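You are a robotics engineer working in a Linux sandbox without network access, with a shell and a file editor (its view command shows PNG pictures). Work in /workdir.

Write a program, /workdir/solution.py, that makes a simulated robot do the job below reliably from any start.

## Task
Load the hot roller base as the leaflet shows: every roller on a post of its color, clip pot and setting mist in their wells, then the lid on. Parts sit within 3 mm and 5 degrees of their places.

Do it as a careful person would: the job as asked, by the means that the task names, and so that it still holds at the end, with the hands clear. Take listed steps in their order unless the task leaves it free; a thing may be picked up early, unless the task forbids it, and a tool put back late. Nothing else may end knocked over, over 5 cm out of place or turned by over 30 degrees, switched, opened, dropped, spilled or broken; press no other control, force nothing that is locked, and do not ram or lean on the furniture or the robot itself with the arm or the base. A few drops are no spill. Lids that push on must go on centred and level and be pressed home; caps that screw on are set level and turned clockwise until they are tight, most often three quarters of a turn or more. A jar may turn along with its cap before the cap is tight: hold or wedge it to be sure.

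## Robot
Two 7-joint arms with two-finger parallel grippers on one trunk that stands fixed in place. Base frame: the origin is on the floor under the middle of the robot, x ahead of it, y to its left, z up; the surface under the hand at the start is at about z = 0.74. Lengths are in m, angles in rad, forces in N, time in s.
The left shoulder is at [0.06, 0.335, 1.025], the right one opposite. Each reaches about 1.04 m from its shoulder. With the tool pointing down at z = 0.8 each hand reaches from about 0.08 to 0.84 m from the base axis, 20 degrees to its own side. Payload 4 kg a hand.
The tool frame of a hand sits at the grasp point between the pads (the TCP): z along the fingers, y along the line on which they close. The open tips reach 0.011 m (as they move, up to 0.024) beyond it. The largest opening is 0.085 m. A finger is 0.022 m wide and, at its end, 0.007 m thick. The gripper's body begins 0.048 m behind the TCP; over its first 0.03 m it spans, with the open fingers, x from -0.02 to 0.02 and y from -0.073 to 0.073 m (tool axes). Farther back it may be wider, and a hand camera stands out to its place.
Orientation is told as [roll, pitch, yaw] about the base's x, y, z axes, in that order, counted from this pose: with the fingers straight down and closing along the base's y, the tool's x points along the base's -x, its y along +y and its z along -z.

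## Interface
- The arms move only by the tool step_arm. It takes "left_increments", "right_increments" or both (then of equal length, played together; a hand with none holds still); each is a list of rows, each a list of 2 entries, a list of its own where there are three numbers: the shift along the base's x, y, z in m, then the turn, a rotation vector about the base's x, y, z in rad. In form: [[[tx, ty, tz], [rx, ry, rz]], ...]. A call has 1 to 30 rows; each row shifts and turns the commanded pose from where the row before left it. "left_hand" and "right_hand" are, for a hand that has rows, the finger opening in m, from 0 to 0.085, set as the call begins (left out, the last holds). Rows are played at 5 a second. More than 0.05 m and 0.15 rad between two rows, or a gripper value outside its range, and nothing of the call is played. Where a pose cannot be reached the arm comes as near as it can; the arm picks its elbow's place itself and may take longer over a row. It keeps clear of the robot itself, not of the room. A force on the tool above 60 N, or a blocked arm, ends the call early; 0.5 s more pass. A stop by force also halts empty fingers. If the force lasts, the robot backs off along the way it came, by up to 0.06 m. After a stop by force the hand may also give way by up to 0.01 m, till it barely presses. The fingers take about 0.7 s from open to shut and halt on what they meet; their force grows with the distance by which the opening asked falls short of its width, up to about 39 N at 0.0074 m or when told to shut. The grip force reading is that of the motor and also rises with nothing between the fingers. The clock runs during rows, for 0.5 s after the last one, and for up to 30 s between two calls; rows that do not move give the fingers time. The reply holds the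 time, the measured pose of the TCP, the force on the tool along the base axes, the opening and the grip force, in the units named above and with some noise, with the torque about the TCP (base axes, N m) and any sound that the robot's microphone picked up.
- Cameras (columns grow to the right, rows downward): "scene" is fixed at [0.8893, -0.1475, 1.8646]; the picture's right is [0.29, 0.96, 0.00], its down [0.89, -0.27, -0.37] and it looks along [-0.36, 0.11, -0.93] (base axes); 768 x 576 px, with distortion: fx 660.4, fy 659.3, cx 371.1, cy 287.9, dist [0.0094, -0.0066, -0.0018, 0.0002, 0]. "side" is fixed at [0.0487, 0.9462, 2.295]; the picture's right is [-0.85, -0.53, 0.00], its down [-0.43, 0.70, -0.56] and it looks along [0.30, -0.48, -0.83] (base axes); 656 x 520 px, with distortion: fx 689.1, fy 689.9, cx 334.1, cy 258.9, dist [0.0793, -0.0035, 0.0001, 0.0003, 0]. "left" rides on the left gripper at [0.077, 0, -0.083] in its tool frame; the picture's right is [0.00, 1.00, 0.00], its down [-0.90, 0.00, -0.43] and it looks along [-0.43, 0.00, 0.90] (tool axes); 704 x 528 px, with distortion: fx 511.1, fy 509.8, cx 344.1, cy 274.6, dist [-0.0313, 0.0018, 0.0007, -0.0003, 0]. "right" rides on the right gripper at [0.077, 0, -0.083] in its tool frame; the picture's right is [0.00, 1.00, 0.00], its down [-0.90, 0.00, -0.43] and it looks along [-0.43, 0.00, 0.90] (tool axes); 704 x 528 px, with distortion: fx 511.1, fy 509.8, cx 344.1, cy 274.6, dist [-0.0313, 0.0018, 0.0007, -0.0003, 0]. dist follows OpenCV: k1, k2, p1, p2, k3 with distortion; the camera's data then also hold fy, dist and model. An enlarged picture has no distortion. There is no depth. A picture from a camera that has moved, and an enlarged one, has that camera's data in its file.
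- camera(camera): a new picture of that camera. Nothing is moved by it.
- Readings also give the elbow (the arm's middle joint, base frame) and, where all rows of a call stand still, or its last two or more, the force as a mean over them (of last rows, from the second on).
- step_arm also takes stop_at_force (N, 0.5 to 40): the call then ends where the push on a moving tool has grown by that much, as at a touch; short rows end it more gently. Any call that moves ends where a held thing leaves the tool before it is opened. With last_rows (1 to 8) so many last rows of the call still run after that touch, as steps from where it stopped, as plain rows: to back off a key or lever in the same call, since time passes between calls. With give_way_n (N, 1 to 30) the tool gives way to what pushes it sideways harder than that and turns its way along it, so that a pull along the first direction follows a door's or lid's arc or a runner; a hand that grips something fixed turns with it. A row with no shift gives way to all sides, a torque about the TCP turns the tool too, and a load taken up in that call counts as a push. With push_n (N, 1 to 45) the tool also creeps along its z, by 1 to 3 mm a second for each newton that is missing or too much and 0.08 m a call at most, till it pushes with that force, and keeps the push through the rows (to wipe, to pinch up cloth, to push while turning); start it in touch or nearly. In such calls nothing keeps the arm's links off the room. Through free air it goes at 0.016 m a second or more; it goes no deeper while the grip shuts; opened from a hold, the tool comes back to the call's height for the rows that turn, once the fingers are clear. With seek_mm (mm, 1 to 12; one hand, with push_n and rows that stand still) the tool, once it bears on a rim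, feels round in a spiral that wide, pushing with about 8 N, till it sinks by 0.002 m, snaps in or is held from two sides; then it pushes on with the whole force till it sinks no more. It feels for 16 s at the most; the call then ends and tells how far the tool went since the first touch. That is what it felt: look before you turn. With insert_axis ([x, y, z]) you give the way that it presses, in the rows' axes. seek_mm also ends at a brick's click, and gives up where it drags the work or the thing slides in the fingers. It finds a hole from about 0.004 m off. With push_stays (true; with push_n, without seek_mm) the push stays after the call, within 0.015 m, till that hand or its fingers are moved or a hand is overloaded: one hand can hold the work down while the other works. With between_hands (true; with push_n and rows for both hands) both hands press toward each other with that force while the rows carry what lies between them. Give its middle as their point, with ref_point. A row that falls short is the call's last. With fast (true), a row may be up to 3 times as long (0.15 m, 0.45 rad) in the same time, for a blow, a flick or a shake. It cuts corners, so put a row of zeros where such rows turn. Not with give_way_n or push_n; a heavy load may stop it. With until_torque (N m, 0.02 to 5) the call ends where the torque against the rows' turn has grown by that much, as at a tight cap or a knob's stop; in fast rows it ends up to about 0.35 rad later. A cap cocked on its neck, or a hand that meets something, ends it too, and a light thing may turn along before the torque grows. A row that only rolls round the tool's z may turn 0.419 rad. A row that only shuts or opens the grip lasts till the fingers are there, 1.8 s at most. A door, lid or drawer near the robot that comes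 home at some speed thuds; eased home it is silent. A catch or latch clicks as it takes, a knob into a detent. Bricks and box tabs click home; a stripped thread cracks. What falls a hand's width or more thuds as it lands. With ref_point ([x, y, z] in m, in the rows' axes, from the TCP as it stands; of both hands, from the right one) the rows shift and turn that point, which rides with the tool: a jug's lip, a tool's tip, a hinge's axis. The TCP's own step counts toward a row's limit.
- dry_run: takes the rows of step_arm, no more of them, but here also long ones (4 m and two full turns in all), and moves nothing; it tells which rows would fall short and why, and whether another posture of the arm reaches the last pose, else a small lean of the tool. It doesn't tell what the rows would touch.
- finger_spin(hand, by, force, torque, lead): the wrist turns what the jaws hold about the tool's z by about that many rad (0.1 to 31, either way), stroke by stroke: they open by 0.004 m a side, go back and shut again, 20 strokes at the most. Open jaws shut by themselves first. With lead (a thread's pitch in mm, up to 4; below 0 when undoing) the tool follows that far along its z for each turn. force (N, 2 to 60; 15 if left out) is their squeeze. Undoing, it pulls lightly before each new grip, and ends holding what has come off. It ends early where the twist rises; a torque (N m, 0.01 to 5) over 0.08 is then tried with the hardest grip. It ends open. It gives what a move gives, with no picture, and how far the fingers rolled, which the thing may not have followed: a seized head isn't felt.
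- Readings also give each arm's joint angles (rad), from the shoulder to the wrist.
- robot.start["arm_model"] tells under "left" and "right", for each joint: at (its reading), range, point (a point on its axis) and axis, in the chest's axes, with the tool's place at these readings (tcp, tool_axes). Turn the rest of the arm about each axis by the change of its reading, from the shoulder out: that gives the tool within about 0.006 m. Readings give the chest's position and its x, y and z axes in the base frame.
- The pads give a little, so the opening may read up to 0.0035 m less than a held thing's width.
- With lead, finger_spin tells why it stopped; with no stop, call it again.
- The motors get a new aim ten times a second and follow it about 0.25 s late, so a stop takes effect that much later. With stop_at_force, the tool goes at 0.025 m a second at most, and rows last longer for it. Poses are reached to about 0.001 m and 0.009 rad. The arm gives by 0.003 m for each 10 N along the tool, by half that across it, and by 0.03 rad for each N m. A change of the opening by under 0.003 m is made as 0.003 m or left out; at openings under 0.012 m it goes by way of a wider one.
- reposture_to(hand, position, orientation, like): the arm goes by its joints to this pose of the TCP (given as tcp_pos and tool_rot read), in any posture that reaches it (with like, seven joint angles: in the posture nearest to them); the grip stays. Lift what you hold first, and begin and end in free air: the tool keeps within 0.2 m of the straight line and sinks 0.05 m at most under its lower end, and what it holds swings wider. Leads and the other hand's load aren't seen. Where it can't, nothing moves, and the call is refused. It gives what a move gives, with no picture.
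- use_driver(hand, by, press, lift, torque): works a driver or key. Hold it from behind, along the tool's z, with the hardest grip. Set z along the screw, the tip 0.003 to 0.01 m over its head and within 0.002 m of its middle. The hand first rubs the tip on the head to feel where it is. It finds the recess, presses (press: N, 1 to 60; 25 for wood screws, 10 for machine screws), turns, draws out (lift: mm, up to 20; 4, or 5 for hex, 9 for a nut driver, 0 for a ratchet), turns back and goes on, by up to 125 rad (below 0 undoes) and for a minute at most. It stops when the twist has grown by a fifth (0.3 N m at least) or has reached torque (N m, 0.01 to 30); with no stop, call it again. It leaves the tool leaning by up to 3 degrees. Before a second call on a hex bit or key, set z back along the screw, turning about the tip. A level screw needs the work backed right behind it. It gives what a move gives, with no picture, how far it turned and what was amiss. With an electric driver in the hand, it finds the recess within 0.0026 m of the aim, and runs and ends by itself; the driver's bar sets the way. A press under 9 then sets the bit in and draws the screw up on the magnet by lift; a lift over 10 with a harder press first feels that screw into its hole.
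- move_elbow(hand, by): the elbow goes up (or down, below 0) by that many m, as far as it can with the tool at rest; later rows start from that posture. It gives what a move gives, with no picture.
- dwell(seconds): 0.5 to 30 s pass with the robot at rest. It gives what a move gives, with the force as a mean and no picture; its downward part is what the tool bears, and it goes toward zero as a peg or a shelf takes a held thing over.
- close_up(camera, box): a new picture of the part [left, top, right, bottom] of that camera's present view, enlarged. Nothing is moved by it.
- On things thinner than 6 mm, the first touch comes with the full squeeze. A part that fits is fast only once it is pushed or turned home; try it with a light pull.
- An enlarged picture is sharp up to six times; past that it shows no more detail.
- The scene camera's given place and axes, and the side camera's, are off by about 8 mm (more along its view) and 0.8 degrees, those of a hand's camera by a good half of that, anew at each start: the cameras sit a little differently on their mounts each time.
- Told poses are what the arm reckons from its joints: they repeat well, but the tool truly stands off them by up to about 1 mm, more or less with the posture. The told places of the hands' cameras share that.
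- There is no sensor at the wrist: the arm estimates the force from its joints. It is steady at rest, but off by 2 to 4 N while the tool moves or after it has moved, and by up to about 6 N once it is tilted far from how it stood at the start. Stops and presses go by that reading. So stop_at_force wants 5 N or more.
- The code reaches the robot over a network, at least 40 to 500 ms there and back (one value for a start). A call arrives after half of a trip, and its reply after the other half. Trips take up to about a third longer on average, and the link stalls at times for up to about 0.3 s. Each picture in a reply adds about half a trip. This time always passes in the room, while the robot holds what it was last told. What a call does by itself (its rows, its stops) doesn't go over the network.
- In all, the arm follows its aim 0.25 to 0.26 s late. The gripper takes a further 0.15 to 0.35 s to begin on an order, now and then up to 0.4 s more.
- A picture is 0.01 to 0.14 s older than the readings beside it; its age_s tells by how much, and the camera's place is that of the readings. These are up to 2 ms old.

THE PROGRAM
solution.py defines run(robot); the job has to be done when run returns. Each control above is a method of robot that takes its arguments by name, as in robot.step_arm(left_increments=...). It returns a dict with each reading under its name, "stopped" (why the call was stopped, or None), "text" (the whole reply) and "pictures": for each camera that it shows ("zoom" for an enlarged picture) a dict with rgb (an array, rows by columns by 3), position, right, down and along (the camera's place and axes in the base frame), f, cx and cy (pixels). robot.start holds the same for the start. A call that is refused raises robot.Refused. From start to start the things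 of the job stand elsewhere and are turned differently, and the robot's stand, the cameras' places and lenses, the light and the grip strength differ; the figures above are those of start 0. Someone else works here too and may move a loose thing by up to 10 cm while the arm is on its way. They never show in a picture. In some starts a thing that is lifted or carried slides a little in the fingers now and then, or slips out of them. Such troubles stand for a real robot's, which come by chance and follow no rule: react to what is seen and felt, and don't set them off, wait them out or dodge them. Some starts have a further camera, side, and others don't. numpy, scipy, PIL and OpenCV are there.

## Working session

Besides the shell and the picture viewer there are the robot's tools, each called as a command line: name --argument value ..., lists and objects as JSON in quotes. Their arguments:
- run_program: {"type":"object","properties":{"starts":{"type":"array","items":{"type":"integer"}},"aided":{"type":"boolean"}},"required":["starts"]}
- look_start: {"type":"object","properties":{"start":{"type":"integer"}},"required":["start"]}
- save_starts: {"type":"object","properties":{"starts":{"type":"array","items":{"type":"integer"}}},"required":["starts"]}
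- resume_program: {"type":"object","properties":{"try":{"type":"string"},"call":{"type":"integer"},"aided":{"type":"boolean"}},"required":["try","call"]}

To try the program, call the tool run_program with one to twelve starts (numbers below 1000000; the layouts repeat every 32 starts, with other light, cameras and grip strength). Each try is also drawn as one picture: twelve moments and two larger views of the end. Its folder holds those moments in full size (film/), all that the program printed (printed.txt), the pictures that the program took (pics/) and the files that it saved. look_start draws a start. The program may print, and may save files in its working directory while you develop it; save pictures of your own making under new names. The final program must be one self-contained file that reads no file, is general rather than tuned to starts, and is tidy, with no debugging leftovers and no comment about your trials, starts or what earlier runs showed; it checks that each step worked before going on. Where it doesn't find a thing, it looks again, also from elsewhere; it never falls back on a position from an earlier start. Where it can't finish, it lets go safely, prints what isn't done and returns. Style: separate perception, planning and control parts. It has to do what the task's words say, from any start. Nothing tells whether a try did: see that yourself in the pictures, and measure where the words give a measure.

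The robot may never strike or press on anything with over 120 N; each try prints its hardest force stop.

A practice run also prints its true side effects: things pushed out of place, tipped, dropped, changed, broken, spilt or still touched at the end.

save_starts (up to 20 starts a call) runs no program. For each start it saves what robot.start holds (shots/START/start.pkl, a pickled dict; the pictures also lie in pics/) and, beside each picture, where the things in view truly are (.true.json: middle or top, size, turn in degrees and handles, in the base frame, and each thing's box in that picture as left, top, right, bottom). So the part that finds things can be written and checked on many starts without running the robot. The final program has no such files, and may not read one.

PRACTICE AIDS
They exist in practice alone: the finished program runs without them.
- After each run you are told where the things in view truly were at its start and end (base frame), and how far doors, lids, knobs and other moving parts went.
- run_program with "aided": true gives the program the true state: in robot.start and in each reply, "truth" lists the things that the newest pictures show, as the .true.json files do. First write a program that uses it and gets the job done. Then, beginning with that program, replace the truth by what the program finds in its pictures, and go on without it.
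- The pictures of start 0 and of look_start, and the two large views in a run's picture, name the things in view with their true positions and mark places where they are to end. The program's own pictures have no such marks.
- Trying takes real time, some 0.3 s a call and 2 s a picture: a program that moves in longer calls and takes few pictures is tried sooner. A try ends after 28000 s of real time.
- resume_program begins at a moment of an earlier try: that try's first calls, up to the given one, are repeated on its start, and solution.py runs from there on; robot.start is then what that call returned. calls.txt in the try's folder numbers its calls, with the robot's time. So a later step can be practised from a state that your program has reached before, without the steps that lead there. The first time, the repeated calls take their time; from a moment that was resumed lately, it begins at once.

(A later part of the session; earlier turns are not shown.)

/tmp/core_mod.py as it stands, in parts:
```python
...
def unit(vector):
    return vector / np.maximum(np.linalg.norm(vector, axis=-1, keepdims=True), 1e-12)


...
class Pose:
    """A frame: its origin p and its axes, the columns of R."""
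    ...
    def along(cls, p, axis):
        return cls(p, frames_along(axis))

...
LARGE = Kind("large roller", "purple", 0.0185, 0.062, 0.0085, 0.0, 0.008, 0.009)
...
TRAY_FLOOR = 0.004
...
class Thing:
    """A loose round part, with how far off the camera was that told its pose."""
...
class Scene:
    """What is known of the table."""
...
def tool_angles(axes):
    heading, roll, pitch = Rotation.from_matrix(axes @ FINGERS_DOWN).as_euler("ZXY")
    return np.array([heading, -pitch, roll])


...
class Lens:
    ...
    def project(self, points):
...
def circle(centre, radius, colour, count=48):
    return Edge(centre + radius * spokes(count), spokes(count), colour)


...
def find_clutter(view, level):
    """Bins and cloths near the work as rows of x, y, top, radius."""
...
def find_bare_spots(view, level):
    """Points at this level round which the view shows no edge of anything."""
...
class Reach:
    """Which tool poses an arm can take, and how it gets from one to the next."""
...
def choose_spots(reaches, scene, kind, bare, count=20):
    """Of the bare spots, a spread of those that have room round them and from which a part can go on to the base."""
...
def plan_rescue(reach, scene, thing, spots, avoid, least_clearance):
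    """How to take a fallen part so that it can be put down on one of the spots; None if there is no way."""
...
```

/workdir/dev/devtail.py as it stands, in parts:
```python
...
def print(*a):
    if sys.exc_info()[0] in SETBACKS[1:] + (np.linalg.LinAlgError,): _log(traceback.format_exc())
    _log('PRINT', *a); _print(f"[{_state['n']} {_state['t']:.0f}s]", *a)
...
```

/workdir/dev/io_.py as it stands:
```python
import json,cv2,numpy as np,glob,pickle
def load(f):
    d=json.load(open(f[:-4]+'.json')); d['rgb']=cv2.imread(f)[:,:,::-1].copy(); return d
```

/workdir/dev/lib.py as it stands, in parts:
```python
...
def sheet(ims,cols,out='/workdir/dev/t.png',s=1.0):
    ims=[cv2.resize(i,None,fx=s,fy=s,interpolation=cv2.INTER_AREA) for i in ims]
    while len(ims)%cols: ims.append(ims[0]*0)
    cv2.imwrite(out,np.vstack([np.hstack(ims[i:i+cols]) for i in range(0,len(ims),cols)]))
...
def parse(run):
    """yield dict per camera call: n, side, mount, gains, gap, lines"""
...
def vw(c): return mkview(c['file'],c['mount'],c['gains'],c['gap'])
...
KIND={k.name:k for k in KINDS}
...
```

View /workdir/dev/t.png

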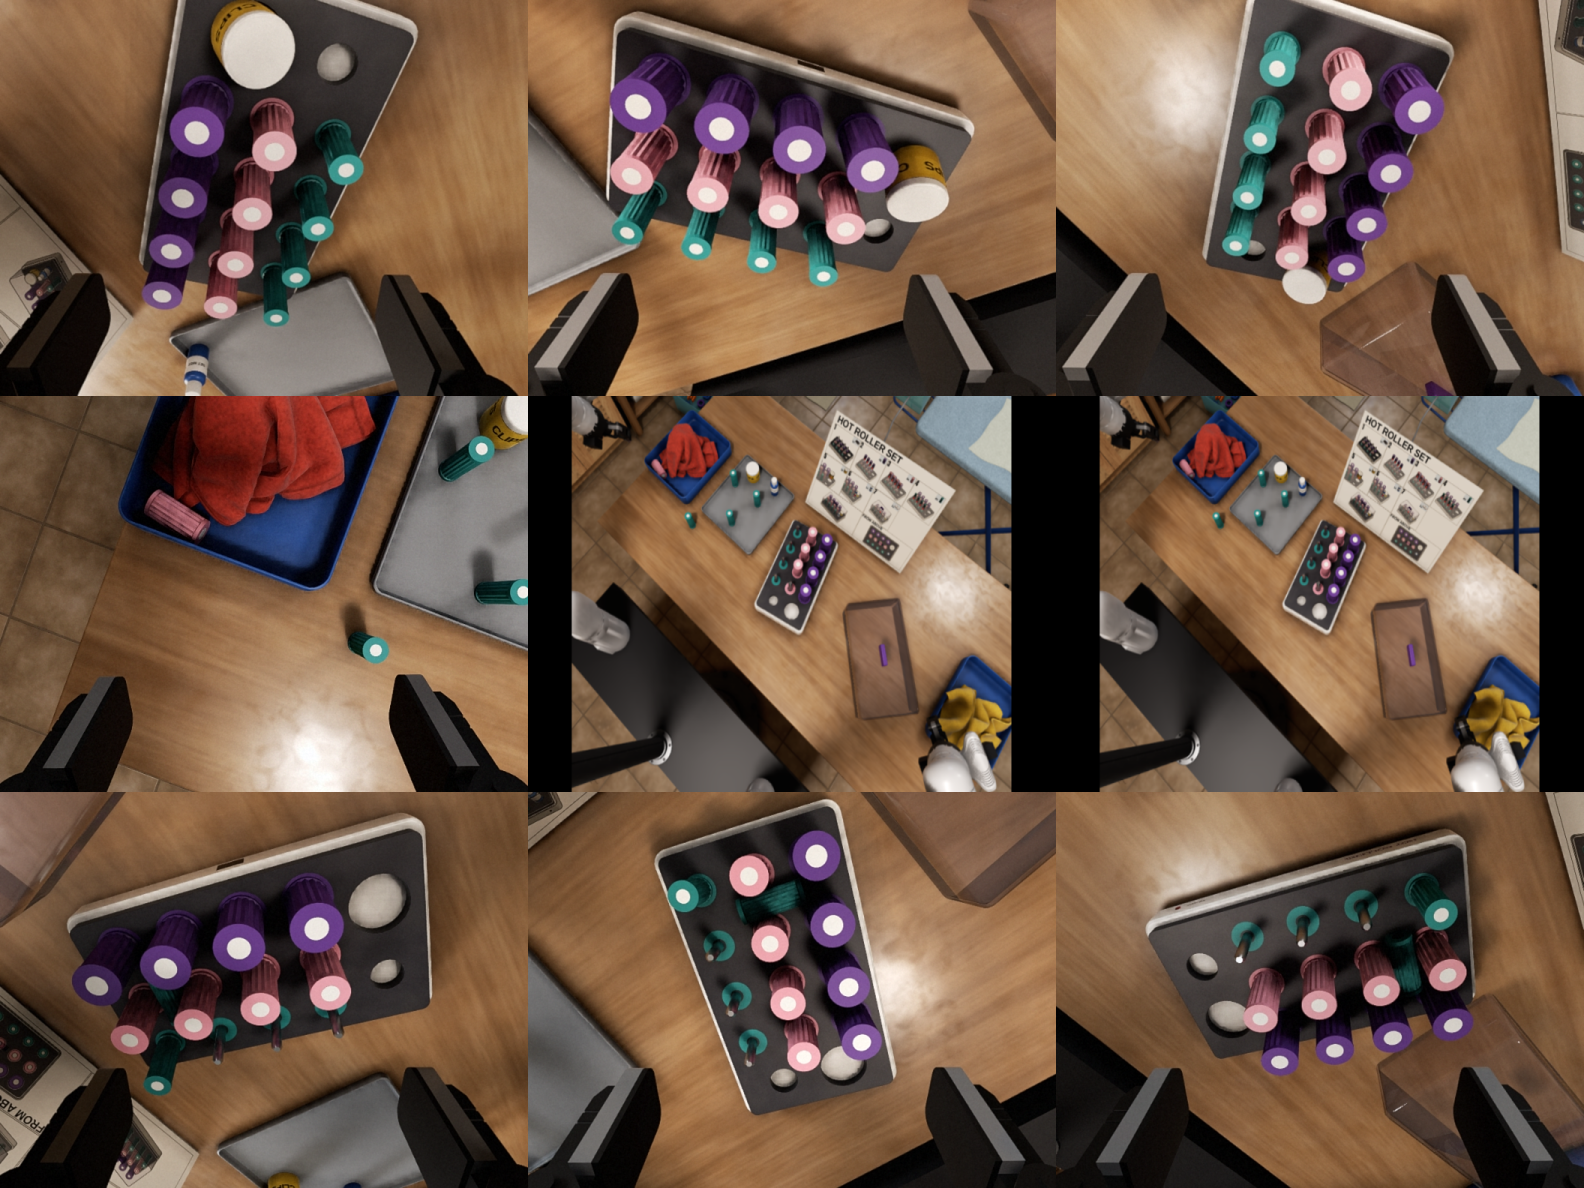

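```bash
cd /workdir; sed -n 1,313p src/a_model.py
```

```text
"""Load a hot roller base as its leaflet shows.

The order is the leaflet's: large, medium and small rollers, clip pot, setting mist, lid.
The file has five parts: the model of the set and of the hand, perception, planning,
control, and the job that ties them together. Lengths are in m, angles in rad.
"""
from contextlib import suppress
from dataclasses import dataclass, field, replace
from functools import lru_cache
from itertools import product

import cv2
import numpy as np
from scipy.optimize import least_squares
from scipy.spatial.transform import Rotation

# ======================================================================================
# Model: geometry, the parts of the set, the hand
# ======================================================================================

UP = np.array([0.0, 0.0, 1.0])
deg = np.radians


def unit(vector):
    return vector / np.maximum(np.linalg.norm(vector, axis=-1, keepdims=True), 1e-12)


def wrap(angle, middle=0.0, period=2 * np.pi):
    """The equivalent angle that lies nearest to middle."""
    return (angle - middle + period / 2) % period - period / 2 + middle


def turn(rotation_vector):
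    return Rotation.from_rotvec(rotation_vector).as_matrix()


def spokes(count):
    """Level unit vectors, evenly spread round the z axis."""
    angle = np.arange(count) * 2 * np.pi / count
    return np.c_[np.cos(angle), np.sin(angle), np.zeros(count)]


def column(radius, low, high):
    """Points round the ends of an upright cylinder."""
    return np.vstack([radius * spokes(16) + UP * z for z in (low, high)])


def block(half, low, high):
    """The corners of an upright box."""
    return np.array([[x * half[0], y * half[1], z] for x in (1, -1) for y in (1, -1) for z in (low, high)])


def frames_along(axes):
    """For each direction, axes that have it as their z, with y level."""
    y = unit(np.cross(UP, axes) + [0, 1e-9, 0])
    return np.stack([np.cross(y, axes), y, axes], -1)


class Pose:
    """A frame: its origin p and its axes, the columns of R."""

    def __init__(self, p, R=None):
        self.p = np.array(p, float)
        self.R = np.eye(3) if R is None else np.array(R, float)

    @classmethod
    def level(cls, p, yaw):
        return cls(p, turn(UP * yaw))

    @classmethod
    def along(cls, p, axis):
        return cls(p, frames_along(axis))

    def __matmul__(self, other):
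        return Pose(self.apply(other.p), self.R @ other.R)

    def inverse(self):
        return Pose(-self.p @ self.R, self.R.T)

    def apply(self, points):
        return np.asarray(points, float) @ self.R.T + self.p

    def local(self, points):
        return (np.asarray(points, float) - self.p) @ self.R

    def shifted(self, shift):
        return Pose(self.p + shift, self.R)

    def at_height(self, z):
        return Pose([self.p[0], self.p[1], z], self.R)

    def angle_to(self, other):
        return Rotation.from_matrix(self.R.T @ other.R).magnitude()

    @property
    def axis(self):
        return self.R[:, 2]

    @property
    def yaw(self):
        return np.arctan2(self.R[1, 0], self.R[0, 0])

    @property
    def lean(self):
        return np.arccos(np.clip(self.R[2, 2], -1, 1))


@dataclass(frozen=True, eq=False)
class Kind:
    """A round part. Its frame sits in the middle of its top, z pointing up its axis."""
    name: str
    colour: str
    radius: float
    height: float
    mark: float         # radius of the white dot or cap on top
    cap: float          # height of that cap; 0 for a printed dot
    grip: float         # how far under the top the hand takes it
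    post: float         # radius of the post that it goes on; 0 for a well
    bands: tuple = ()   # (from, to, radius, colour) down the axis, unless it is a plain roller

    @property
    def sections(self):
        return self.bands or ((0.0, self.height, self.radius, self.colour),)


LARGE = Kind("large roller", "purple", 0.0185, 0.062, 0.0085, 0.0, 0.008, 0.009)
MEDIUM = Kind("medium roller", "pink", 0.0155, 0.062, 0.0071, 0.0, 0.008, 0.007)
SMALL = Kind("small roller", "teal", 0.0125, 0.062, 0.00575, 0.0, 0.008, 0.005)
POT = Kind("clip pot", "yellow", 0.025, 0.048, 0.0245, 0.006, 0.004, 0.0,
           ((0.0, 0.007, 0.0245, "white"), (0.008, 0.042, 0.025, "yellow"), (0.042, 0.048, 0.0245, "yellow")))
MIST = Kind("setting mist", "blue", 0.015, 0.072, 0.0099, 0.0165, 0.020, 0.0,
            ((0.0, 0.017, 0.010, "white"), (0.018, 0.0255, 0.0147, "blue"),
             (0.0255, 0.048, 0.015, "white"), (0.048, 0.071, 0.0147, "blue")))
CAP_ROUNDING = 0.002
KINDS = (LARGE, MEDIUM, SMALL, POT, MIST)

# The base's frame sits in the middle of its dark deck, x pointing toward the wells.
TABLE_GUESS = 0.74
TRAY_FLOOR = 0.004
DECK_HEIGHT = 0.046
DECK_STEP = 0.012
DECK_HALF = np.array([0.150, 0.085])
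BASE_HALF = np.array([0.158, 0.093])
POST_HEIGHT = 0.048
RING_MARGIN = 0.003
WELL_MARGIN = 0.001

# The lid's frame sits in the middle of its handle's top, x along the handle.
LID_HEIGHT = 0.108
LID_HALF = np.array([0.1555, 0.0905])
LID_WALL = 0.0028
LID_SHOULDER = 0.030
HANDLE_HALF = np.array([0.0278, 0.0068])
HANDLE_HEIGHT = 0.0224
LID_ON_BASE = Pose([0, 0, LID_HEIGHT - DECK_STEP])


@dataclass(frozen=True, eq=False)
class Slot:
    """A post or a well of the base."""
    kind: Kind
    x: float
    y: float

    @property
    def mouth(self):
        return np.array([self.x, self.y, 0.0])

    @property
    def entry(self):
        """Height over the deck at which a part's foot first meets the slot."""
        return POST_HEIGHT if self.kind.post else 0.0

    @property
    def seat(self):
        """Where the top of a seated part is."""
        return self.mouth + UP * (self.kind.height - (0.0 if self.kind.post else DECK_STEP))


SLOTS = tuple(Slot(kind, x, y) for kind, y in ((LARGE, 0.055), (MEDIUM, 0.0), (SMALL, -0.055))
              for x in (-0.112, -0.056, 0.0, 0.056)) + (Slot(POT, 0.1128, 0.0342), Slot(MIST, 0.1128, -0.0358))


@dataclass(eq=False)
class Thing:
    """A loose round part, with how far off the camera was that told its pose."""
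    kind: Kind
    pose: Pose
    distance: float = 1.0

    @property
    def upright(self):
        return self.pose.lean < deg(12)

    @property
    def middle(self):
        return self.pose.apply(-UP * self.kind.height / 2)


@dataclass
class Load:
    """What a hand carries: a round part, or the lid if it is of no kind."""
    kind: Kind
    hold: Pose      # in the tool's frame
    origin: Pose    # where it was taken from

    def hull(self, tool):
        """Points round it, when the tool is at this pose."""
        if self.kind is None:
            return (tool @ self.hold).apply(block(LID_HALF, -LID_HEIGHT, -HANDLE_HEIGHT))
        return (tool @ self.hold).apply(column(self.kind.radius, -self.kind.height, 0))


@dataclass
class Scene:
    """What is known of the table."""
    base: Pose = None
    lid: Pose = None
    filled: set = field(default_factory=set)
    things: list = field(default_factory=list)
    clutter: np.ndarray = field(default_factory=lambda: np.zeros((0, 4)))
    back: float = np.inf    # how far ahead the set is laid out; the leaflet stands behind it

    @property
    def table(self):
        return TABLE_GUESS if self.base is None else self.base.p[2] - DECK_HEIGHT

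    def loose(self, kind):
        return [thing for thing in self.things if thing.kind is kind]

    def open_slots(self, kind):
        return [slot for slot in SLOTS if slot.kind is kind and slot not in self.filled]

    def next_slot(self, kind):
        """The far ones are filled first."""
        return max(self.open_slots(kind), key=lambda slot: self.base.apply(slot.mouth)[0], default=None)

    def without(self, thing):
        return replace(self, things=[other for other in self.things if other is not thing])

    def missing(self, kind):
        return len(self.open_slots(kind)) > len(self.loose(kind))

    def strays(self):
        """Loose parts that lie on their side or head, or have got onto the base."""
        return [thing for thing in self.things if not thing.upright or self.on_base(thing.middle)]

    def on_base(self, point, margin=0.0):
        return np.all(np.abs(self.base.local(point)[:2]) < BASE_HALF + margin)

    def before_leaflet(self, points, beyond=0.0):
        """Whether these points stay in front of the leaflet, which leans back behind the set and behind beyond."""
        height = points[:, 2] - self.table
        return not np.any((points[:, 0] > max(self.back + 0.02, beyond) + 0.25 * height) & (height < 0.25)
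                          & (np.abs(points[:, 1] - self.base.p[1]) < 0.27))

    def floor(self, point):
        """How high the surface under a point may be."""
        return self.base.p[2] if self.on_base(point) else self.table + TRAY_FLOOR

    def base_columns(self):
        """Posts and seated parts as rows of x, y, top, radius."""
        rows = []
        for slot in SLOTS:
            if slot in self.filled:
                rows.append([*self.base.apply(slot.seat), slot.kind.radius])
            elif slot.kind.post:
                rows.append([*self.base.apply(slot.mouth + UP * POST_HEIGHT), slot.kind.post])
        return np.array(rows)

    def loose_columns(self, without=None):
        """Loose parts as rows of x, y, top, radius; one that lies takes several rows."""
        rows = []
        for thing in self.things:
            kind = thing.kind
            if thing is without:
                continue
            if thing.upright:
                rows.append([*thing.pose.p, kind.radius])
                continue
            for depth in np.linspace(0.003, kind.height - 0.003, 5):
                rows.append([*(thing.pose.apply(-UP * depth) + UP * kind.radius), kind.radius])
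        return np.array(rows).reshape(-1, 4)


FULL_OPENING = 0.085
CAMERA_IN_TOOL = Pose([0.077, 0.0, -0.083], Rotation.from_euler("YZ", deg([-25.5, 90])).as_matrix())
FINGERS_DOWN = np.diag([1.0, -1.0, -1.0])


def tool_axes(heading, tilt, roll=0.0):
    """Tool axes with the camera toward heading and the fingers leaning that way by tilt."""
    return Rotation.from_euler("ZXY", [heading, roll, -tilt]).as_matrix() @ FINGERS_DOWN


def tool_angles(axes):
    heading, roll, pitch = Rotation.from_matrix(axes @ FINGERS_DOWN).as_euler("ZXY")
    return np.array([heading, -pitch, roll])


def finger_reach(opening):
    """How far the finger tips stand beyond the grasp point."""
    return np.interp(opening, [0, 0.025, 0.04, 0.06, 0.085], [0.024, 0.023, 0.0215, 0.018, 0.011])


def finger_slabs(opening):
    """One finger as slabs: (half width in x, inner y, outer y, z) from its tip back."""
    y, z = opening / 2, finger_reach(opening)
    return np.array([[0.011, y, y + 0.007, z], [0.011, y, y + 0.008, z - 0.006],
                     [0.012, y, y + 0.0135, z - 0.008], [0.0135, y, y + 0.016, z - 0.030],
                     [0.0135, y, y + 0.028, z - 0.040], [0.019, y, y + 0.033, z - 0.050],
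                     [0.020, 0.01, 0.058 + 0.35 * y, -0.070]])
```

```bash
cd /workdir; for d in runs/*; do if [ -f $d/printed.txt ] && grep -q "slipped out" $d/printed.txt && ! grep -q DROPPED $d/printed.txt; then echo "$d: $(grep -c 'slipped out' $d/printed.txt) | $(grep -E 'Giving|Not done|is loaded' $d/printed.txt | tr '\n' ' ' | cut -c1-100)"; fi; done; echo; ls -d runs/0[1-4]* | wc -l; for f in runs/*/log.txt; do grep -q DROPPED $f || grep -B3 "slipped out" $f | grep -E "\] [lr] " | tail -n 9 | grep -E "left the tool|gap 0.0[0-2]" | sed -E 's/ e \([^)]*\)//; s/ j \([^)]*\)//; s/ f \([^)]*\)//' | cut -c1-110 | sed "s|^|$(basename $(dirname $f)) |"; done | head -40
```

```text
runs/010_start13: 1 | [144 232s] Giving up: the large roller did not work out. [145 234s] Not done: 4 x large roller, 4 x 
runs/011_start1: 1 | [461 780s] The base is loaded and the lid is on. 
runs/012_start0: 1 | [905 1217s] Giving up: the medium roller did not work out. [906 1222s] Not done: 1 x medium roller, 
runs/012_start3: 1 | [392 538s] The base is loaded and the lid is on. 
runs/017_start76: 1 | [399 653s] The base is loaded and the lid is on. 
runs/017_start77: 2 | [588 911s] The base is loaded and the lid is on. 
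runs/018_start102: 1 | [424 642s] The base is loaded and the lid is on. 
runs/018_start103: 1 | [481 679s] The base is loaded and the lid is on. 
runs/020_start99: 1 | [417 586s] The base is loaded and the lid is on. 
runs/021_start20: 1 | The base is loaded and the lid is on. 
runs/024_start48: 1 | [515 825s] The base is loaded and the lid is on. 
runs/025_start26: 1 | Giving up: the setting mist did not work out. Not done: 1 x setting mist, lid 
runs/026_start26: 1 | [577 1159s] The base is loaded and the lid is on. 
runs/027_start205: 1 | The base is loaded and the lid is on. 
runs/028_start217: 1 | The base is loaded and the lid is on. 
runs/028_start219: 1 | Giving up: the setting mist did not work out. Not done: 1 x setting mist, lid 
runs/030_start227: 1 | The base is loaded and the lid is on. 
runs/031_start230: 1 | [450 630s] The base is loaded and the lid is on. 
runs/032_start99: 1 | [447 630s] The base is loaded and the lid is on. 
runs/033_start234: 1 | The base is loaded and the lid is on. 
runs/033_start237: 2 | The base is loaded and the lid is on. 
runs/043_start234: 1 | [457 593s] The base is loaded and the lid is on. 

157
010_start13 [141  226.7] l 7  (624.3 402.8 923.3) gap 0.0296 stopped in row 7 (left hand): the held thing left the tool; t
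011_start1 [ 70  144.1] l 7  (618.5 327.8 922.3) gap 0.03 stopped in row 7 (left hand): the held thing left the tool; the
012_start0 [147  202.0] l 3  (565.6 -68.7 922.4) gap 0.0235 stopped in row 3 (left hand): the held thing left the tool; t
012_start3 [308  414.7] l 7  (673.4 558.4 898.4) gap 0.0435 stopped in row 6 (left hand): the held thing left the tool; t
017_start76 [362  575.7] r 5  (632.5 -291.1 853.1) gap 0.014  
017_start76 [363  577.3] r 7  (632.4 -290.8 936.1) gap 0.0064 stopped in row 4 (right hand): the held thing left the tool;
017_start77 [128  195.1] l 14  (513.1 -27.6 927.1) gap 0.0304 stopped in row 9 (left hand): the held thing left the tool; 
017_start77 [192  339.4] l 18  (472.7 111.9 928.9) gap 0.0297 stopped in row 10 (left hand): the held thing left the tool;
018_start102 [385  571.0] r 5  (637.3 -356.0 852.0) gap 0.014  
018_start102 [386  572.3] r 7  (637.4 -356.1 941.8) gap 0.005 stopped in row 5 (right hand): the held thing left the tool; 
018_start103 [337  428.6] l 5  (565.4 164.3 794.9) gap 0.0297  
018_start103 [338  429.9] l 7  (565.7 164.5 877.5) gap 0.0228 stopped in row 4 (left hand): the held thing left the tool; t
020_start99 [323  433.5] l 7  (672.8 558.8 887.5) gap 0.0428 stopped in row 5 (left hand): the held thing left the tool; t
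024_start48 [342  465.2] l 5  (837.3 356.5 793.3) gap 0.0294  
024_start48 [343  466.9] l 6  (837.0 357.3 895.1) gap 0.0198 stopped in row 5 (left hand): the held thing left the tool; t
026_start26 [ 52  127.0] l 9  (660.9 -118.1 923.1) gap 0.0291 stopped in row 9 (left hand): the held thing left the tool; 
031_start230 [342  465.9] l 7  (749.2 410.8 896.5) gap 0.0435 stopped in row 6 (left hand): the held thing left the tool; t
032_start99 [408  557.1] r 5  (571.6 -232.9 853.9) gap 0.0141  
032_start99 [409  559.2] r 7  (571.8 -232.5 985.1) gap 0.0072 stopped in row 7 (right hand): the held thing left the tool;
043_start234 [211  273.4] l 7  (564.3 385.2 876.4) gap 0.0208 stopped in row 4 (left hand): the held thing left the tool; t
```

```bash
cd /workdir; grep -n "^def \|^class \|^# ----" src/b_perception.py; sed -n '/^# ---- parts that have fallen\|^# ---- fallen/,/^# ---- the lid/p' src/b_perception.py
```

```text
19:def has_colour(rgb, colour):
36:def contrast(rgb, colour):
40:def disc(radius):
44:def white_balance(pictures):
57:class Lens:
93:class View(Lens):
147:# ---- fitting outlines to edges --------------------------------------------------------
150:class Edge:
176:def circle(centre, radius, colour, count=48):
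180:def rectangle(half, z, colour, corner, spacing):
191:def behind_columns(eye, points, columns):
204:def find_edge(view, pose, edge, reach):
241:class Fit:
251:def fit_outline(views, outline, guess, freedom, reaches, axes=np.eye(3), columns=None):
297:# ---- the base -------------------------------------------------------------------------
299:def base_outline(filled):
316:def track_base(view, scene, guess, shift, free_tilt=False):
325:def base_has_moved(view, scene):
331:def find_base(view, scene, free_tilt=False):
364:def solve_mount(views, bases):
389:# ---- rollers, pot and mist ------------------------------------------------------------
391:def part_hull(kind, pose, margin=0.0):
395:def top_outline(kind, mark):
411:def whole_outline(kind):
422:def paint(view, kind, pose):
434:def colour_match(view, kind, pose):
441:def fit_tops(view, kind, top, shift):
450:def track_top(view, kind, top, shift):
463:def white_discs(rgb, free, radius, framed):
484:def find_standing(view, level):
505:def note_things(scene, view):
532:def slot_is_filled(view, base, slot):
543:def fit_in_fingers(view, outline, guess, swing, reaches):
548:def track_held_top(view, kind, expected):
566:def track_held(view, kind, expected):
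576:def has_slid(view, kind, expected):
584:def find_clutter(view, level):
598:def find_bare_spots(view, level):
609:# ---- parts that have fallen -----------------------------------------------------------
611:def colour_evidence(view, scene, colour, on_base):
639:def find_patches(view, scene, kind):
657:def coloured_skin(kind):
673:class Silhouettes:
720:def dot_contrast(views, kind, pose, columns):
732:def shows_label(views, kind, pose):
738:def locate_part(views, scene, kind, place):
758:def find_on_deck(views, scene):
772:def follow_fallen(view, scene, thing):
782:# ---- the lid --------------------------------------------------------------------------
784:def handle_hull(pose, margin=0.0):
788:def lid_outline(eye):
797:def track_lid(views, guess, shift, free_tilt=False):
805:def track_held_lid(view, expected):
816:def handle_outline(eye):
820:def find_handles(view, height):
832:def find_lid(view, height):
843:def locate_lid(views, sighting, guess):
# ---- parts that have fallen -----------------------------------------------------------

def colour_evidence(view, scene, colour, on_base):
    """For each pixel: 1 where a colour shows that nothing known explains, -1 where it doesn't
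    show and neither shade nor anything known could hide it, else 0."""
    base = scene.base
    bodies = [(thing.kind.colour, part_hull(thing.kind, thing.pose, 0.002)) for thing in scene.things]
    for slot in SLOTS:
        kind = slot.kind
        if slot in scene.filled:
            bodies.append((kind.colour, part_hull(kind, base @ Pose(slot.seat), 0.002)))
        elif kind.post:
            bodies.append((colour, base.apply(slot.mouth + column(kind.post + 0.001, 0, POST_HEIGHT))))
        if kind.post and kind.colour == colour:
            bodies.append((colour, base.apply(slot.mouth + column(kind.radius + RING_MARGIN + 0.002, 0, 0))))
    if scene.lid is not None:
        bodies.append((colour, handle_hull(scene.lid, 0.003)))
        bodies.append(("pink", scene.lid.apply(block(LID_HALF, -LID_HEIGHT, -HANDLE_HEIGHT))))
    if not on_base:
        bodies.append((None, base.apply(block(BASE_HALF, -DECK_HEIGHT, 0))))
    unexplained, unhidden = view.free.copy(), view.free.copy()
    for own, hull in bodies:
        view.fill(unhidden, hull, 0)
        if own == colour:
            view.fill(unexplained, hull, 0)
    shows = cv2.morphologyEx(np.uint8(view.mask(colour)), cv2.MORPH_CLOSE, disc(4 if colour == "yellow" else 2))
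    lit = np.clip(view.rgb.max(-1) / 25 - 0.4, 0.15, 1)
    return np.float32(shows & unexplained) - np.float32((1 - shows) & unhidden) * lit


def find_patches(view, scene, kind):
    """Where a view shows an unexplained patch that could be a part of this kind."""
    scale = view.scale(view.slide_to(view.pose.apply([0, 0, 1]), scene.table))
    mask = np.uint8(colour_evidence(view, scene, kind.colour, True) > 0)
    mask = cv2.morphologyEx(mask, cv2.MORPH_OPEN, disc(0.0035 * scale))
    _, _, stats, centres = cv2.connectedComponentsWithStats(mask)
    places = []
    for size, area, ray in zip(stats[1:, 2:4].max(1), stats[1:, 4], view.rays(centres)[1:]):
        place = view.slide_to(view.pose.p + ray, scene.base.p[2] + kind.radius)
        if not scene.on_base(place):
            place = view.slide_to(place, scene.table + kind.radius)
        scale = view.scale(place)
        cluttered = np.any(np.linalg.norm(scene.clutter[:, :2] - place[:2], axis=1) < 0.012)
        if size / scale < 0.13 and area / scale ** 2 > 1.2 * kind.radius ** 2 and not cluttered:
            places.append(place)
    return [place for place in places if scene.before_leaflet(place[None], scene.back + 0.08)]


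def coloured_skin(kind):
    """Points spread over the coloured surface of a part, and their normals times their areas."""
    ring, points, faces = spokes(16), [], []
    for start, end, radius, colour in kind.sections:
        count = max(2, round((end - start) / 0.007))
        for index in range(count if colour == kind.colour else 0):
            points.append(radius * ring - UP * (start + (index + 0.5) * (end - start) / count))
            faces.append(ring * 2 * np.pi * radius * (end - start) / count)
    inner = 0.0 if kind.cap else kind.mark
    for depth, outward in [(kind.sections[-1][1], -UP)] + ([] if kind.cap else [(0.0, UP)]):
        for share in (0.25, 0.75):
            points.append(np.sqrt(inner ** 2 + share * (kind.radius ** 2 - inner ** 2)) * ring - UP * depth)
            faces.append(np.tile(outward, (len(ring), 1)) * np.pi * (kind.radius ** 2 - inner ** 2) / 2)
    return np.vstack(points), np.vstack(faces) / len(ring)


class Silhouettes:
    """Tells how well a part would cover the unexplained patches of its colour in some views."""

    def __init__(self, views, scene, kind, place):
        self.views, self.kind = views, kind
        self.maps = [cv2.GaussianBlur(colour_evidence(view, scene, kind.colour, scene.on_base(place, -0.005)),
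                                      (0, 0), 0.001 * view.scale(place)) for view in views]
        self.points, self.faces = coloured_skin(kind)
        self.points = self.points + UP * kind.height / 2

    def cover(self, middles, axes):
        """For each pose, the area on its colour less the area off it."""
        frames = np.swapaxes(frames_along(axes), 1, 2)
        points, faces, total = self.points @ frames + middles[:, None], self.faces @ frames, 0
        for view, image in zip(self.views, self.maps):
            areas = np.maximum(faces @ unit(view.pose.p - middles)[..., None], 0)[..., 0]
            evidence = cv2.remap(image, np.float32(view.project(points)), None, cv2.INTER_LINEAR)
            total = total + np.sum(areas * evidence, 1)
        return total

    def refine(self, middles, axes, floor, shifts, random):
        """Let the best poses breed, with ever smaller changes. Returns the cover, the middle and the axis."""
        for shift in (*shifts, 0):
            lowest = (middles[:, 2] - np.abs(axes[:, 2]) * self.kind.height / 2
                      - self.kind.radius * np.hypot(axes[:, 0], axes[:, 1]))
            middles = middles + np.outer(np.maximum(floor - lowest, 0), UP)
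            cover = self.cover(middles, axes)
            best = np.argsort(-cover)[:12]
            result = cover[best[0]], middles[best[0]], axes[best[0]]
            parents = np.resize(best, 300)
            middles = middles[parents] + shift * random.normal(size=(300, 3))
            axes = unit(axes[parents] + shift / 0.03 * random.normal(size=(300, 3)))
        return result

    def shares(self, pose):
        """The mean evidence for the colour where the part would show it, and in a band round the part."""
        inside, around = [], []
        for view, image in zip(self.views, self.maps):
            band = np.zeros_like(view.free)
            view.fill(band, part_hull(self.kind, pose, 0.010), 1)
            view.fill(band, part_hull(self.kind, pose, 0.004), 0)
            inside.append(image[paint(view, self.kind, pose)[self.kind.colour]])
            around.append(image[band > 0])
        inside, around = np.concatenate(inside), np.concatenate(around)
        return inside.sum() / max(np.abs(inside).sum(), 0.5 * len(inside), 1), np.sum(around > 0) / max(len(around), 1)


def dot_contrast(views, kind, pose, columns):
    """How much whiter the middle of a roller's end is than the rest of it, as far as the views see it."""
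    total = 0.0
    for view in views:
        facing = pose.axis @ unit(view.pose.p - pose.p)
        if facing > 0.15 and not behind_columns(view.pose.p, pose.p[None], columns)[0]:
            dot, rim = (np.median(view.sample(view.project(pose.apply(radius * spokes(12))))[0].min(-1))
                        for radius in (0.45 * kind.mark, (kind.mark + kind.radius) / 2))
            total += facing * (dot - rim) / (dot + rim + 10)
    return total


def shows_label(views, kind, pose):
    """Whether a part's white label and cap are where they should be."""
    white = np.concatenate([view.mask("white")[paint(view, kind, pose)["white"] & (view.free > 0)] for view in views])
    return white.sum() > 0.35 * len(white)


def locate_part(views, scene, kind, place):
    """A part near a place, however it lies, from views from several sides; None if there is none."""
    silhouettes, random = Silhouettes(views, scene, kind, place), np.random.default_rng(0)
    floor = scene.base.p[2] if scene.on_base(place, -0.02) else scene.table
    middles = place + random.uniform([-0.025, -0.025, -0.005], [0.025, 0.025, 0.05], (3000, 3))
    _, middle, axis = silhouettes.refine(middles, unit(random.normal(size=(3000, 3)) * [1, 1, 0.6]), floor,
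                                         (0.007, 0.005, 0.004), random)
    options = []
    for way in (axis, -axis):
        cover, centre, way = silhouettes.refine(middle[None], way[None], floor, np.geomspace(0.006, 0.0003, 8), random)
        pose = Pose.along(centre + way * kind.height / 2, way)
        options.append((cover if kind.cap else dot_contrast(views, kind, pose, scene.base_columns()), pose))
    pose = max(options, key=lambda option: option[0])[1]
    # A piece of a blue bin has the mist's colour, but not its label.
    if kind is MIST and not shows_label(views, kind, pose):
        return None
    inside, around = silhouettes.shares(pose)
    return Thing(kind, pose, 0.3) if inside > 0.55 and around < 0.3 else None


def find_on_deck(views, scene):
    """Parts that stand on the deck but not in their slots, as two or more views agree."""
    sightings = [(kind, top) for view in views for kind, top in find_standing(view, scene.base.p[2])
                 if scene.on_base(top, -0.008) and not any(
                     slot.kind is kind and np.linalg.norm(scene.base.local(top)[:2] - slot.mouth[:2]) < 0.012
                     for slot in SLOTS)]
    things = []
    for kind, top in sightings:
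        alike = [other for _, other in sightings if np.linalg.norm(other - top) < 0.003]
        if len(alike) > 1 and all(np.linalg.norm(thing.pose.p - top) > 0.012 for thing in things + scene.things):
            things.append(Thing(kind, Pose(np.mean(alike, 0)), 0.3))
    return things


def follow_fallen(view, scene, thing):
    """How far a fallen part has rolled since it was located; None if it isn't near there any more."""
    silhouettes = Silhouettes([view], scene.without(thing), thing.kind, thing.middle)
    shifts = np.array([[x, y, 0] for x, y in product(np.linspace(-0.012, 0.012, 17), repeat=2)])
    cover = silhouettes.cover(thing.middle + shifts, np.tile(thing.pose.axis, (len(shifts), 1)))
    shift = shifts[np.argmax(cover - 12 * abs(cover.max()) * np.linalg.norm(shifts, axis=1))]
    found = np.linalg.norm(shift) < 0.011 and silhouettes.shares(thing.pose.shifted(shift))[0] > 0.15
    return shift if found else None


# ---- the lid --------------------------------------------------------------------------
```

```bash
cd /workdir; sed -n 484,607p src/b_perception.py; cat dev/r1.py | head -30; head -c 600 runs/044_start96/locate.txt; echo; dev/lg.sh 044_start96 44 102 | grep -E "camera|note_things" | awk '{printf "%s ", $0; if (NR%4==0) print ""}' | cut -c1-200
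```

```text
def find_standing(view, level):
    """All upright parts in a view that stand at about this level, as (kind, top)."""
    step, plane = 0.001, level + LARGE.height
    points, rgb, free = view.from_above(plane, step)
    found = []
    for kind, mark in [(kind, kind.mark) for kind in KINDS] + [(MEDIUM, MEDIUM.radius)]:
        radius = mark / step * (view.pose.p[2] - plane) / max(view.pose.p[2] - level - kind.height, 0.02)
        is_dot = not kind.cap and mark < kind.radius
        lead = white_discs(rgb, free, radius, is_dot)
        near = cv2.blur(np.float32(has_colour(rgb, kind.colour) & free), (4 * int(radius + 7),) * 2)
        peaks = (lead > (5 if is_dot else 30)) & ((near > 0.01) | (kind is POT))
        for index in np.argsort(-(np.minimum(lead, 40) * (near + 0.02))[peaks])[:12]:
            guess = view.slide_to(points[peaks][index], level + kind.height)
            if any(np.linalg.norm((guess - top)[:2]) < 0.015 for _, top in found):
                continue
            top = track_top(view, kind, guess, 0.003)
            if top is not None:
                found.append((kind, top))
    return found


def note_things(scene, view):
    """Bring the scene's loose parts in line with a view. Returns those that it shows."""
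    columns = scene.base_columns()
    shown = []
    for kind, top in find_standing(view, scene.table + TRAY_FLOOR / 2):
        if scene.on_base(top, 0.5 * kind.radius) or behind_columns(view.pose.p, top[None], columns)[0]:
            continue
        seen = Thing(kind, Pose(top), np.linalg.norm(top - view.pose.p))
        known = [thing for thing in scene.loose(kind) if np.linalg.norm(thing.middle - seen.middle) < kind.radius]
        if not known:
            scene.things.append(seen)
        elif seen.distance < known[0].distance + 0.02 or np.linalg.norm(known[0].pose.p - top) > 0.005:
            known[0].pose, known[0].distance = seen.pose, seen.distance
        shown.append(known[0] if known else seen)
    for thing in [thing for thing in scene.things if thing not in shown + scene.strays()]:
        kind, top = thing.kind, thing.pose.p
        if not view.shows(top + 0.7 * kind.radius * spokes(8)).all():
            continue
        top = track_top(view, kind, top, 0.003)
        if top is not None:
            thing.pose = Pose(top)
            shown.append(thing)
        elif (colour_match(view, kind, thing.pose) or 0) < 0.35:
            scene.things.remove(thing)
    return shown


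def slot_is_filled(view, base, slot):
    """Whether a part sits in the slot; None if the view doesn't tell."""
    kind, seat = slot.kind, base.apply(slot.seat)
    if not view.shows(seat + 0.7 * kind.mark * spokes(8)).all():
        return None
    best = max((fit for _, fit in fit_tops(view, kind, seat, 0.002)), key=lambda fit: fit.support(0))
    if best.support(0) > 0.8 and np.linalg.norm(view.slide_to(best.pose.p, seat[2]) - seat) < 0.003:
        return True
    return False if best.support(0) < 0.55 else None


def fit_in_fingers(view, outline, guess, swing, reaches):
    """Fit a part that can slide along the pads and swing between them."""
    return fit_outline([view], outline, guess, [0.004, 0.001, 0.004, deg(0.4), swing, FIXED], reaches, view.tool.R)


def track_held_top(view, kind, expected):
    """Fit the top of a part between the fingers. Only a roller's dot tells a swing, and only a clear one."""
    outline = top_outline(kind, kind.mark)
    best = fit_in_fingers(view, outline, expected, deg(5), [0.003, 0.0015, 0.0006])
    if best.support(0) < 0.6:
        for slide in (-0.005, 0.0, 0.006, 0.013):
            for swing in deg([0, -15, 15]):
                rotation = turn(view.tool.R[:, 1] * swing)
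                top = view.tool.p + rotation @ (expected.p - view.tool.p - expected.axis * slide)
                fit = fit_in_fingers(view, outline, Pose(top, rotation @ expected.R), deg(8),
                                     [0.005, 0.003, 0.0015, 0.0006])
                best = max(best, fit, key=lambda item: item.hits.sum())
    if kind.cap or best.pose.axis @ expected.axis > np.cos(deg(4)):
        fit = fit_in_fingers(view, outline, Pose(best.pose.p, expected.R), FIXED, [0.0015, 0.0006])
        return fit if fit.support(0) > 0.5 else best
    return best


def track_held(view, kind, expected):
    """Fit a part between the fingers, down to its foot or its label where these stand out."""
    top = track_held_top(view, kind, expected)
    fits = [fit_in_fingers(view, whole_outline(kind), Pose(top.pose.p, turn(view.tool.R[:, 1] * swing) @ top.pose.R),
                           deg(3), [0.003, 0.0015, 0.0006]) for swing in deg([0, -5, 5, -11, 11] if kind.cap else [0])]
    fits = [fit for fit in fits if fit.support(slice(len(top.hits), None)) > 0.6 and fit.hits[0] > 0.8 * top.hits[0]]
    best = max(fits, key=lambda fit: fit.hits.sum(), default=top)
    return best if best.pose.axis @ top.pose.axis < np.cos(deg(1.5)) else top


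def has_slid(view, kind, expected):
    """Whether a held part's top has left the place between the fingers where it was."""
    fit = track_held_top(view, kind, expected)
    shift = view.project(fit.pose.p) - view.project(expected.p)
    return (fit.support(0) < 0.5 or np.linalg.norm(shift) > 3 or np.linalg.norm(fit.pose.p - expected.p) > 0.002
            or fit.pose.angle_to(expected) > deg(3))


def find_clutter(view, level):
    """Bins and cloths near the work as rows of x, y, top, radius."""
    points, rgb, free = view.from_above(level + 0.045, 0.003)
    rows = []
    for colours, height in ((("blue",), 0.05), (("red", "yellow"), 0.09)):
        mask = np.any([has_colour(rgb, colour) for colour in colours], 0) & free
        _, labels, stats, _ = cv2.connectedComponentsWithStats(cv2.morphologyEx(
            mask.astype(np.uint8), cv2.MORPH_OPEN, np.ones((3, 3))))
        wide = np.flatnonzero(stats[1:, 2:4].max(1) * 0.003 > 0.1) + 1
        for x, y, _ in points[::3, ::3][np.isin(labels, wide)[::3, ::3]]:
            rows.append([x, y, level + height, 0.006])
    return np.array(rows).reshape(-1, 4)


def find_bare_spots(view, level):
    """Points at this level round which the view shows no edge of anything."""
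    step = 0.002
    points, rgb, free = view.from_above(level, step)
    shades = np.log(cv2.GaussianBlur(rgb, (0, 0), 0.8) + 15)
    ripple = np.abs(shades - cv2.GaussianBlur(shades, (0, 0), 2.5)).max(-1)
    smooth = free & (ripple < max(0.10, 3 * np.median(ripple[free])))
    room = cv2.distanceTransform(np.uint8(smooth), cv2.DIST_L2, 3) * step
    return points[::5, ::5][room[::5, ::5] > 0.032]

import sys; sys.path.insert(0,'/workdir/dev')
from lib import *
NAME={'large hot roller':LARGE,'medium hot roller':MEDIUM,'small hot roller':SMALL,'clip pot':POT,'setting mist':MIST}
def scene_of(s):
    sc=Scene()
    for t in truth(s):
        c=np.array(t['centre'])
        if t['name'] in NAME: k=NAME[t['name']]; sc.things.append(Thing(k,Pose(c+UP*k.height/2)))
        elif 'lid' in t['name']: sc.lid=Pose.level(c+UP*0.054,deg(t['yaw']))
        else: sc.base=Pose.level([*c[:2],0.786],deg(t['yaw']))
    sc.back=max(p[0] for p in [*sc.base.apply(block(BASE_HALF,0,0)),*(t.pose.p for t in sc.things)])
    return sc
if __name__=='__main__':
  reach=Reach(np.array([0.06,0.335,1.025])); rng=np.random.default_rng(int(sys.argv[1]) if len(sys.argv)>1 else 0)
  for i in range(24):
    s=i%16; sc=scene_of(s); nk=rng.integers(0,14); slot=SLOTS[nk]; k=slot.kind
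    for sl in SLOTS[:nk]: sc.filled.add(sl); sc.things.remove(sc.loose(sl.kind)[0])
    t=sc.loose(k)[0]; sc.things.remove(t)
    for _ in range(3000):
        a=rng.uniform(0,7); ax=np.array([np.cos(a),np.sin(a),0]) if i%8!=7 else -UP
        m=(t.pose.p if i%2 else sc.base.p)+rng.normal(size=3)*0.05; m[2]=sc.floor(m)+(k.radius if i%8!=7 else k.height/2)
        th=Thing(k,Pose.along(m+ax*k.height/2,ax))
        pts=np.vstack([th.pose.apply(column(k.radius,-z,-z)) for z in np.linspace(0,k.height,7)]); pts[:,2]=np.maximum(pts[:,2],sc.floor(m)+0.003)
        if Obstacles(sc).clearance(pts)>0: break
    else: continue
    sc.things.append(th); t0=time.time()
    bare=[np.array([x,y,0.744]) for x in np.arange(0.36,0.7,0.02) for y in np.arange(0,0.5,0.02) if x<0.44 or 0.5<x]
    spots=choose_spots(reach,sc,bare); p=plan_rescue(reach,sc,th,spots,[]); txt=''
    if p:
        sc.things.remove(th); ld=Load(k,p.tool.inverse()@th.pose,th.pose); q=plan_set_down(reach,sc,ld,spots)
{"n": 81, "kind": "large roller", "place": [0.5451014258235576, 0.46898854976789556, 0.7583374550179387], "base": [[0.5162262885719023, -0.037157230335971965, 0.7858374550179388], [[0.8426897707975526, 0.5383994336857796, 0.0], [-0.5383994336857796, 0.8426897707975526, 0.0], [0.0, 0.0, 0.9999999999999999]]], "lid": [[0.6066572451381087, -0.3821747668199823, 0.8477937566670227], [[-0.07936226352850784, -0.9968458412049637, 4.7168244860571235e-09], [0.9968458412049637, -0.07936226352850784, 1.3108720296809829e-09], [-9.323994632592135e-10, 4.805980644091478e-09, 0.9999999999999998]]], "back": 0.
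[ 47 73.5] camera left [ 53 82.7] camera left [ 53 82.7] note_things shown 14 known 44411 [ 57 88.1] camera left 
[ 57 88.1] note_things shown 4 known 44411 [ 59 90.0] camera left [ 61 92.5] camera left [ 64 97.0] camera left 
[ 70 108.0] camera left [ 70 108.0] note_things shown 11 known 34411 [ 73 114.6] camera left [ 77 121.5] camera left 
[ 81 128.0] camera left [ 81 128.0] note_things shown 5 known 34411 [ 81 128.0] note_things shown 8 known 34411 [ 81 128.0] note_things shown 7 known 34411 
[ 85 137.4] camera left [ 85 137.4] note_things shown 8 known 44411 [ 88 141.9] camera left [ 88 141.9] note_things shown 2 known 44411 
[ 93 164.3] camera left [ 97 169.2] camera left [ 97 169.2] note_things shown 9 known 44411 [ 99 171.5] camera left 
[ 99 171.5] note_things shown 8 known 44411 [102 176.1] camera left [102 176.1] note_things shown 2 known 44411 
```

```bash
cd /workdir; cat > dev/q1.py <<'E'
from lib import *
run='044_start96'; P=parse(run); st=json.loads(open(f'/workdir/runs/{run}/locate.txt').readline())
po=lambda x: Pose(*x)
sc=Scene(base=po(st['base']),lid=po(st['lid']),back=st['back'],things=[Thing(KIND[k],po(p)) for k,p in st['things']])
th=Thing(LARGE,Pose.along(np.array([.5449,.4673,.7601])+0.031*unit(np.array([1,.04,.05])),unit(np.array([1,.04,.05])))); sc.things.append(th)
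R=[Reach(np.array([0.06,s*0.335,1.025])) for s in (1,-1)]
cl={n:find_clutter(vw(P[n]),sc.table) for n in (53,70,85,88)}
for n,c in cl.items():
    near=c[np.abs(c[:,0]-0.55)<0.03]; near=near[near[:,1]>0]
    print(n,vw(P[n]).pose.p.round(2),len(c),[(round(h-sc.table,2),near[np.isclose(near[:,2],h)][:,1].min().round(3)) for h in np.unique(near[:,2])])
bare=[p for n in (85,88) for p in find_bare_spots(vw(P[n]),sc.table+TRAY_FLOOR)]
for name,c in (('all',np.vstack(list(cl.values()))),('70',cl[70]),('none',np.zeros((0,4)))):
    sc.clutter=c; spots=choose_spots(R,sc,LARGE,bare)
    for least in (-0.001,-0.004,-0.02):
        p=plan_rescue(R[0],sc,th,spots,[],least)
        print(name,least,p and (p.tool.p.round(3),np.degrees(tool_angles(p.tool.R)).round(),p.width,round(p.clearance,4)))
ims=[cv2.imread(P[n]['file']) for n in (70,73,77,81)]
for im,n in zip(ims,(70,73,77,81)):
    for u,v in vw(P[n]).project(np.vstack(list(cl.values()))[::3,:3]):
        if abs(u)<2000 and abs(v)<2000: cv2.circle(im,(int(u),int(v)),1,(0,255,0),-1)
sheet(ims,2,s=0.9)
E
cd dev; python3 q1.py
```

```text
53 [0.54 0.36 1.19] 485 [(np.float64(0.05), np.float64(0.483)), (np.float64(0.09), np.float64(0.501))]
70 [0.52 0.41 1.15] 461 [(np.float64(0.05), np.float64(0.491)), (np.float64(0.09), np.float64(0.509))]
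85 [0.52 0.36 1.16] 187 [(np.float64(0.05), np.float64(0.478)), (np.float64(0.09), np.float64(0.514))]
88 [ 0.52 -0.    1.16] 0 []
all -0.001 None
all -0.004 None
all -0.02 (array([0.57 , 0.468, 0.77 ]), array([  2., -25.,   0.]), 0.037, np.float64(-0.0061))
70 -0.001 (array([0.545, 0.467, 0.766]), array([-88.,  -5.,   3.]), 0.062, np.float64(0.0034))
70 -0.004 (array([0.545, 0.467, 0.766]), array([-88.,  -5.,   3.]), 0.062, np.float64(0.0034))
70 -0.02 (array([0.545, 0.467, 0.766]), array([-88.,  -5.,   3.]), 0.062, np.float64(0.0034))
none -0.001 (array([0.545, 0.467, 0.766]), array([92., -0., -3.]), 0.062, np.float64(0.02))
none -0.004 (array([0.545, 0.467, 0.766]), array([92., -0., -3.]), 0.062, np.float64(0.02))
none -0.02 (array([0.545, 0.467, 0.766]), array([92., -0., -3.]), 0.062, np.float64(0.02))
```

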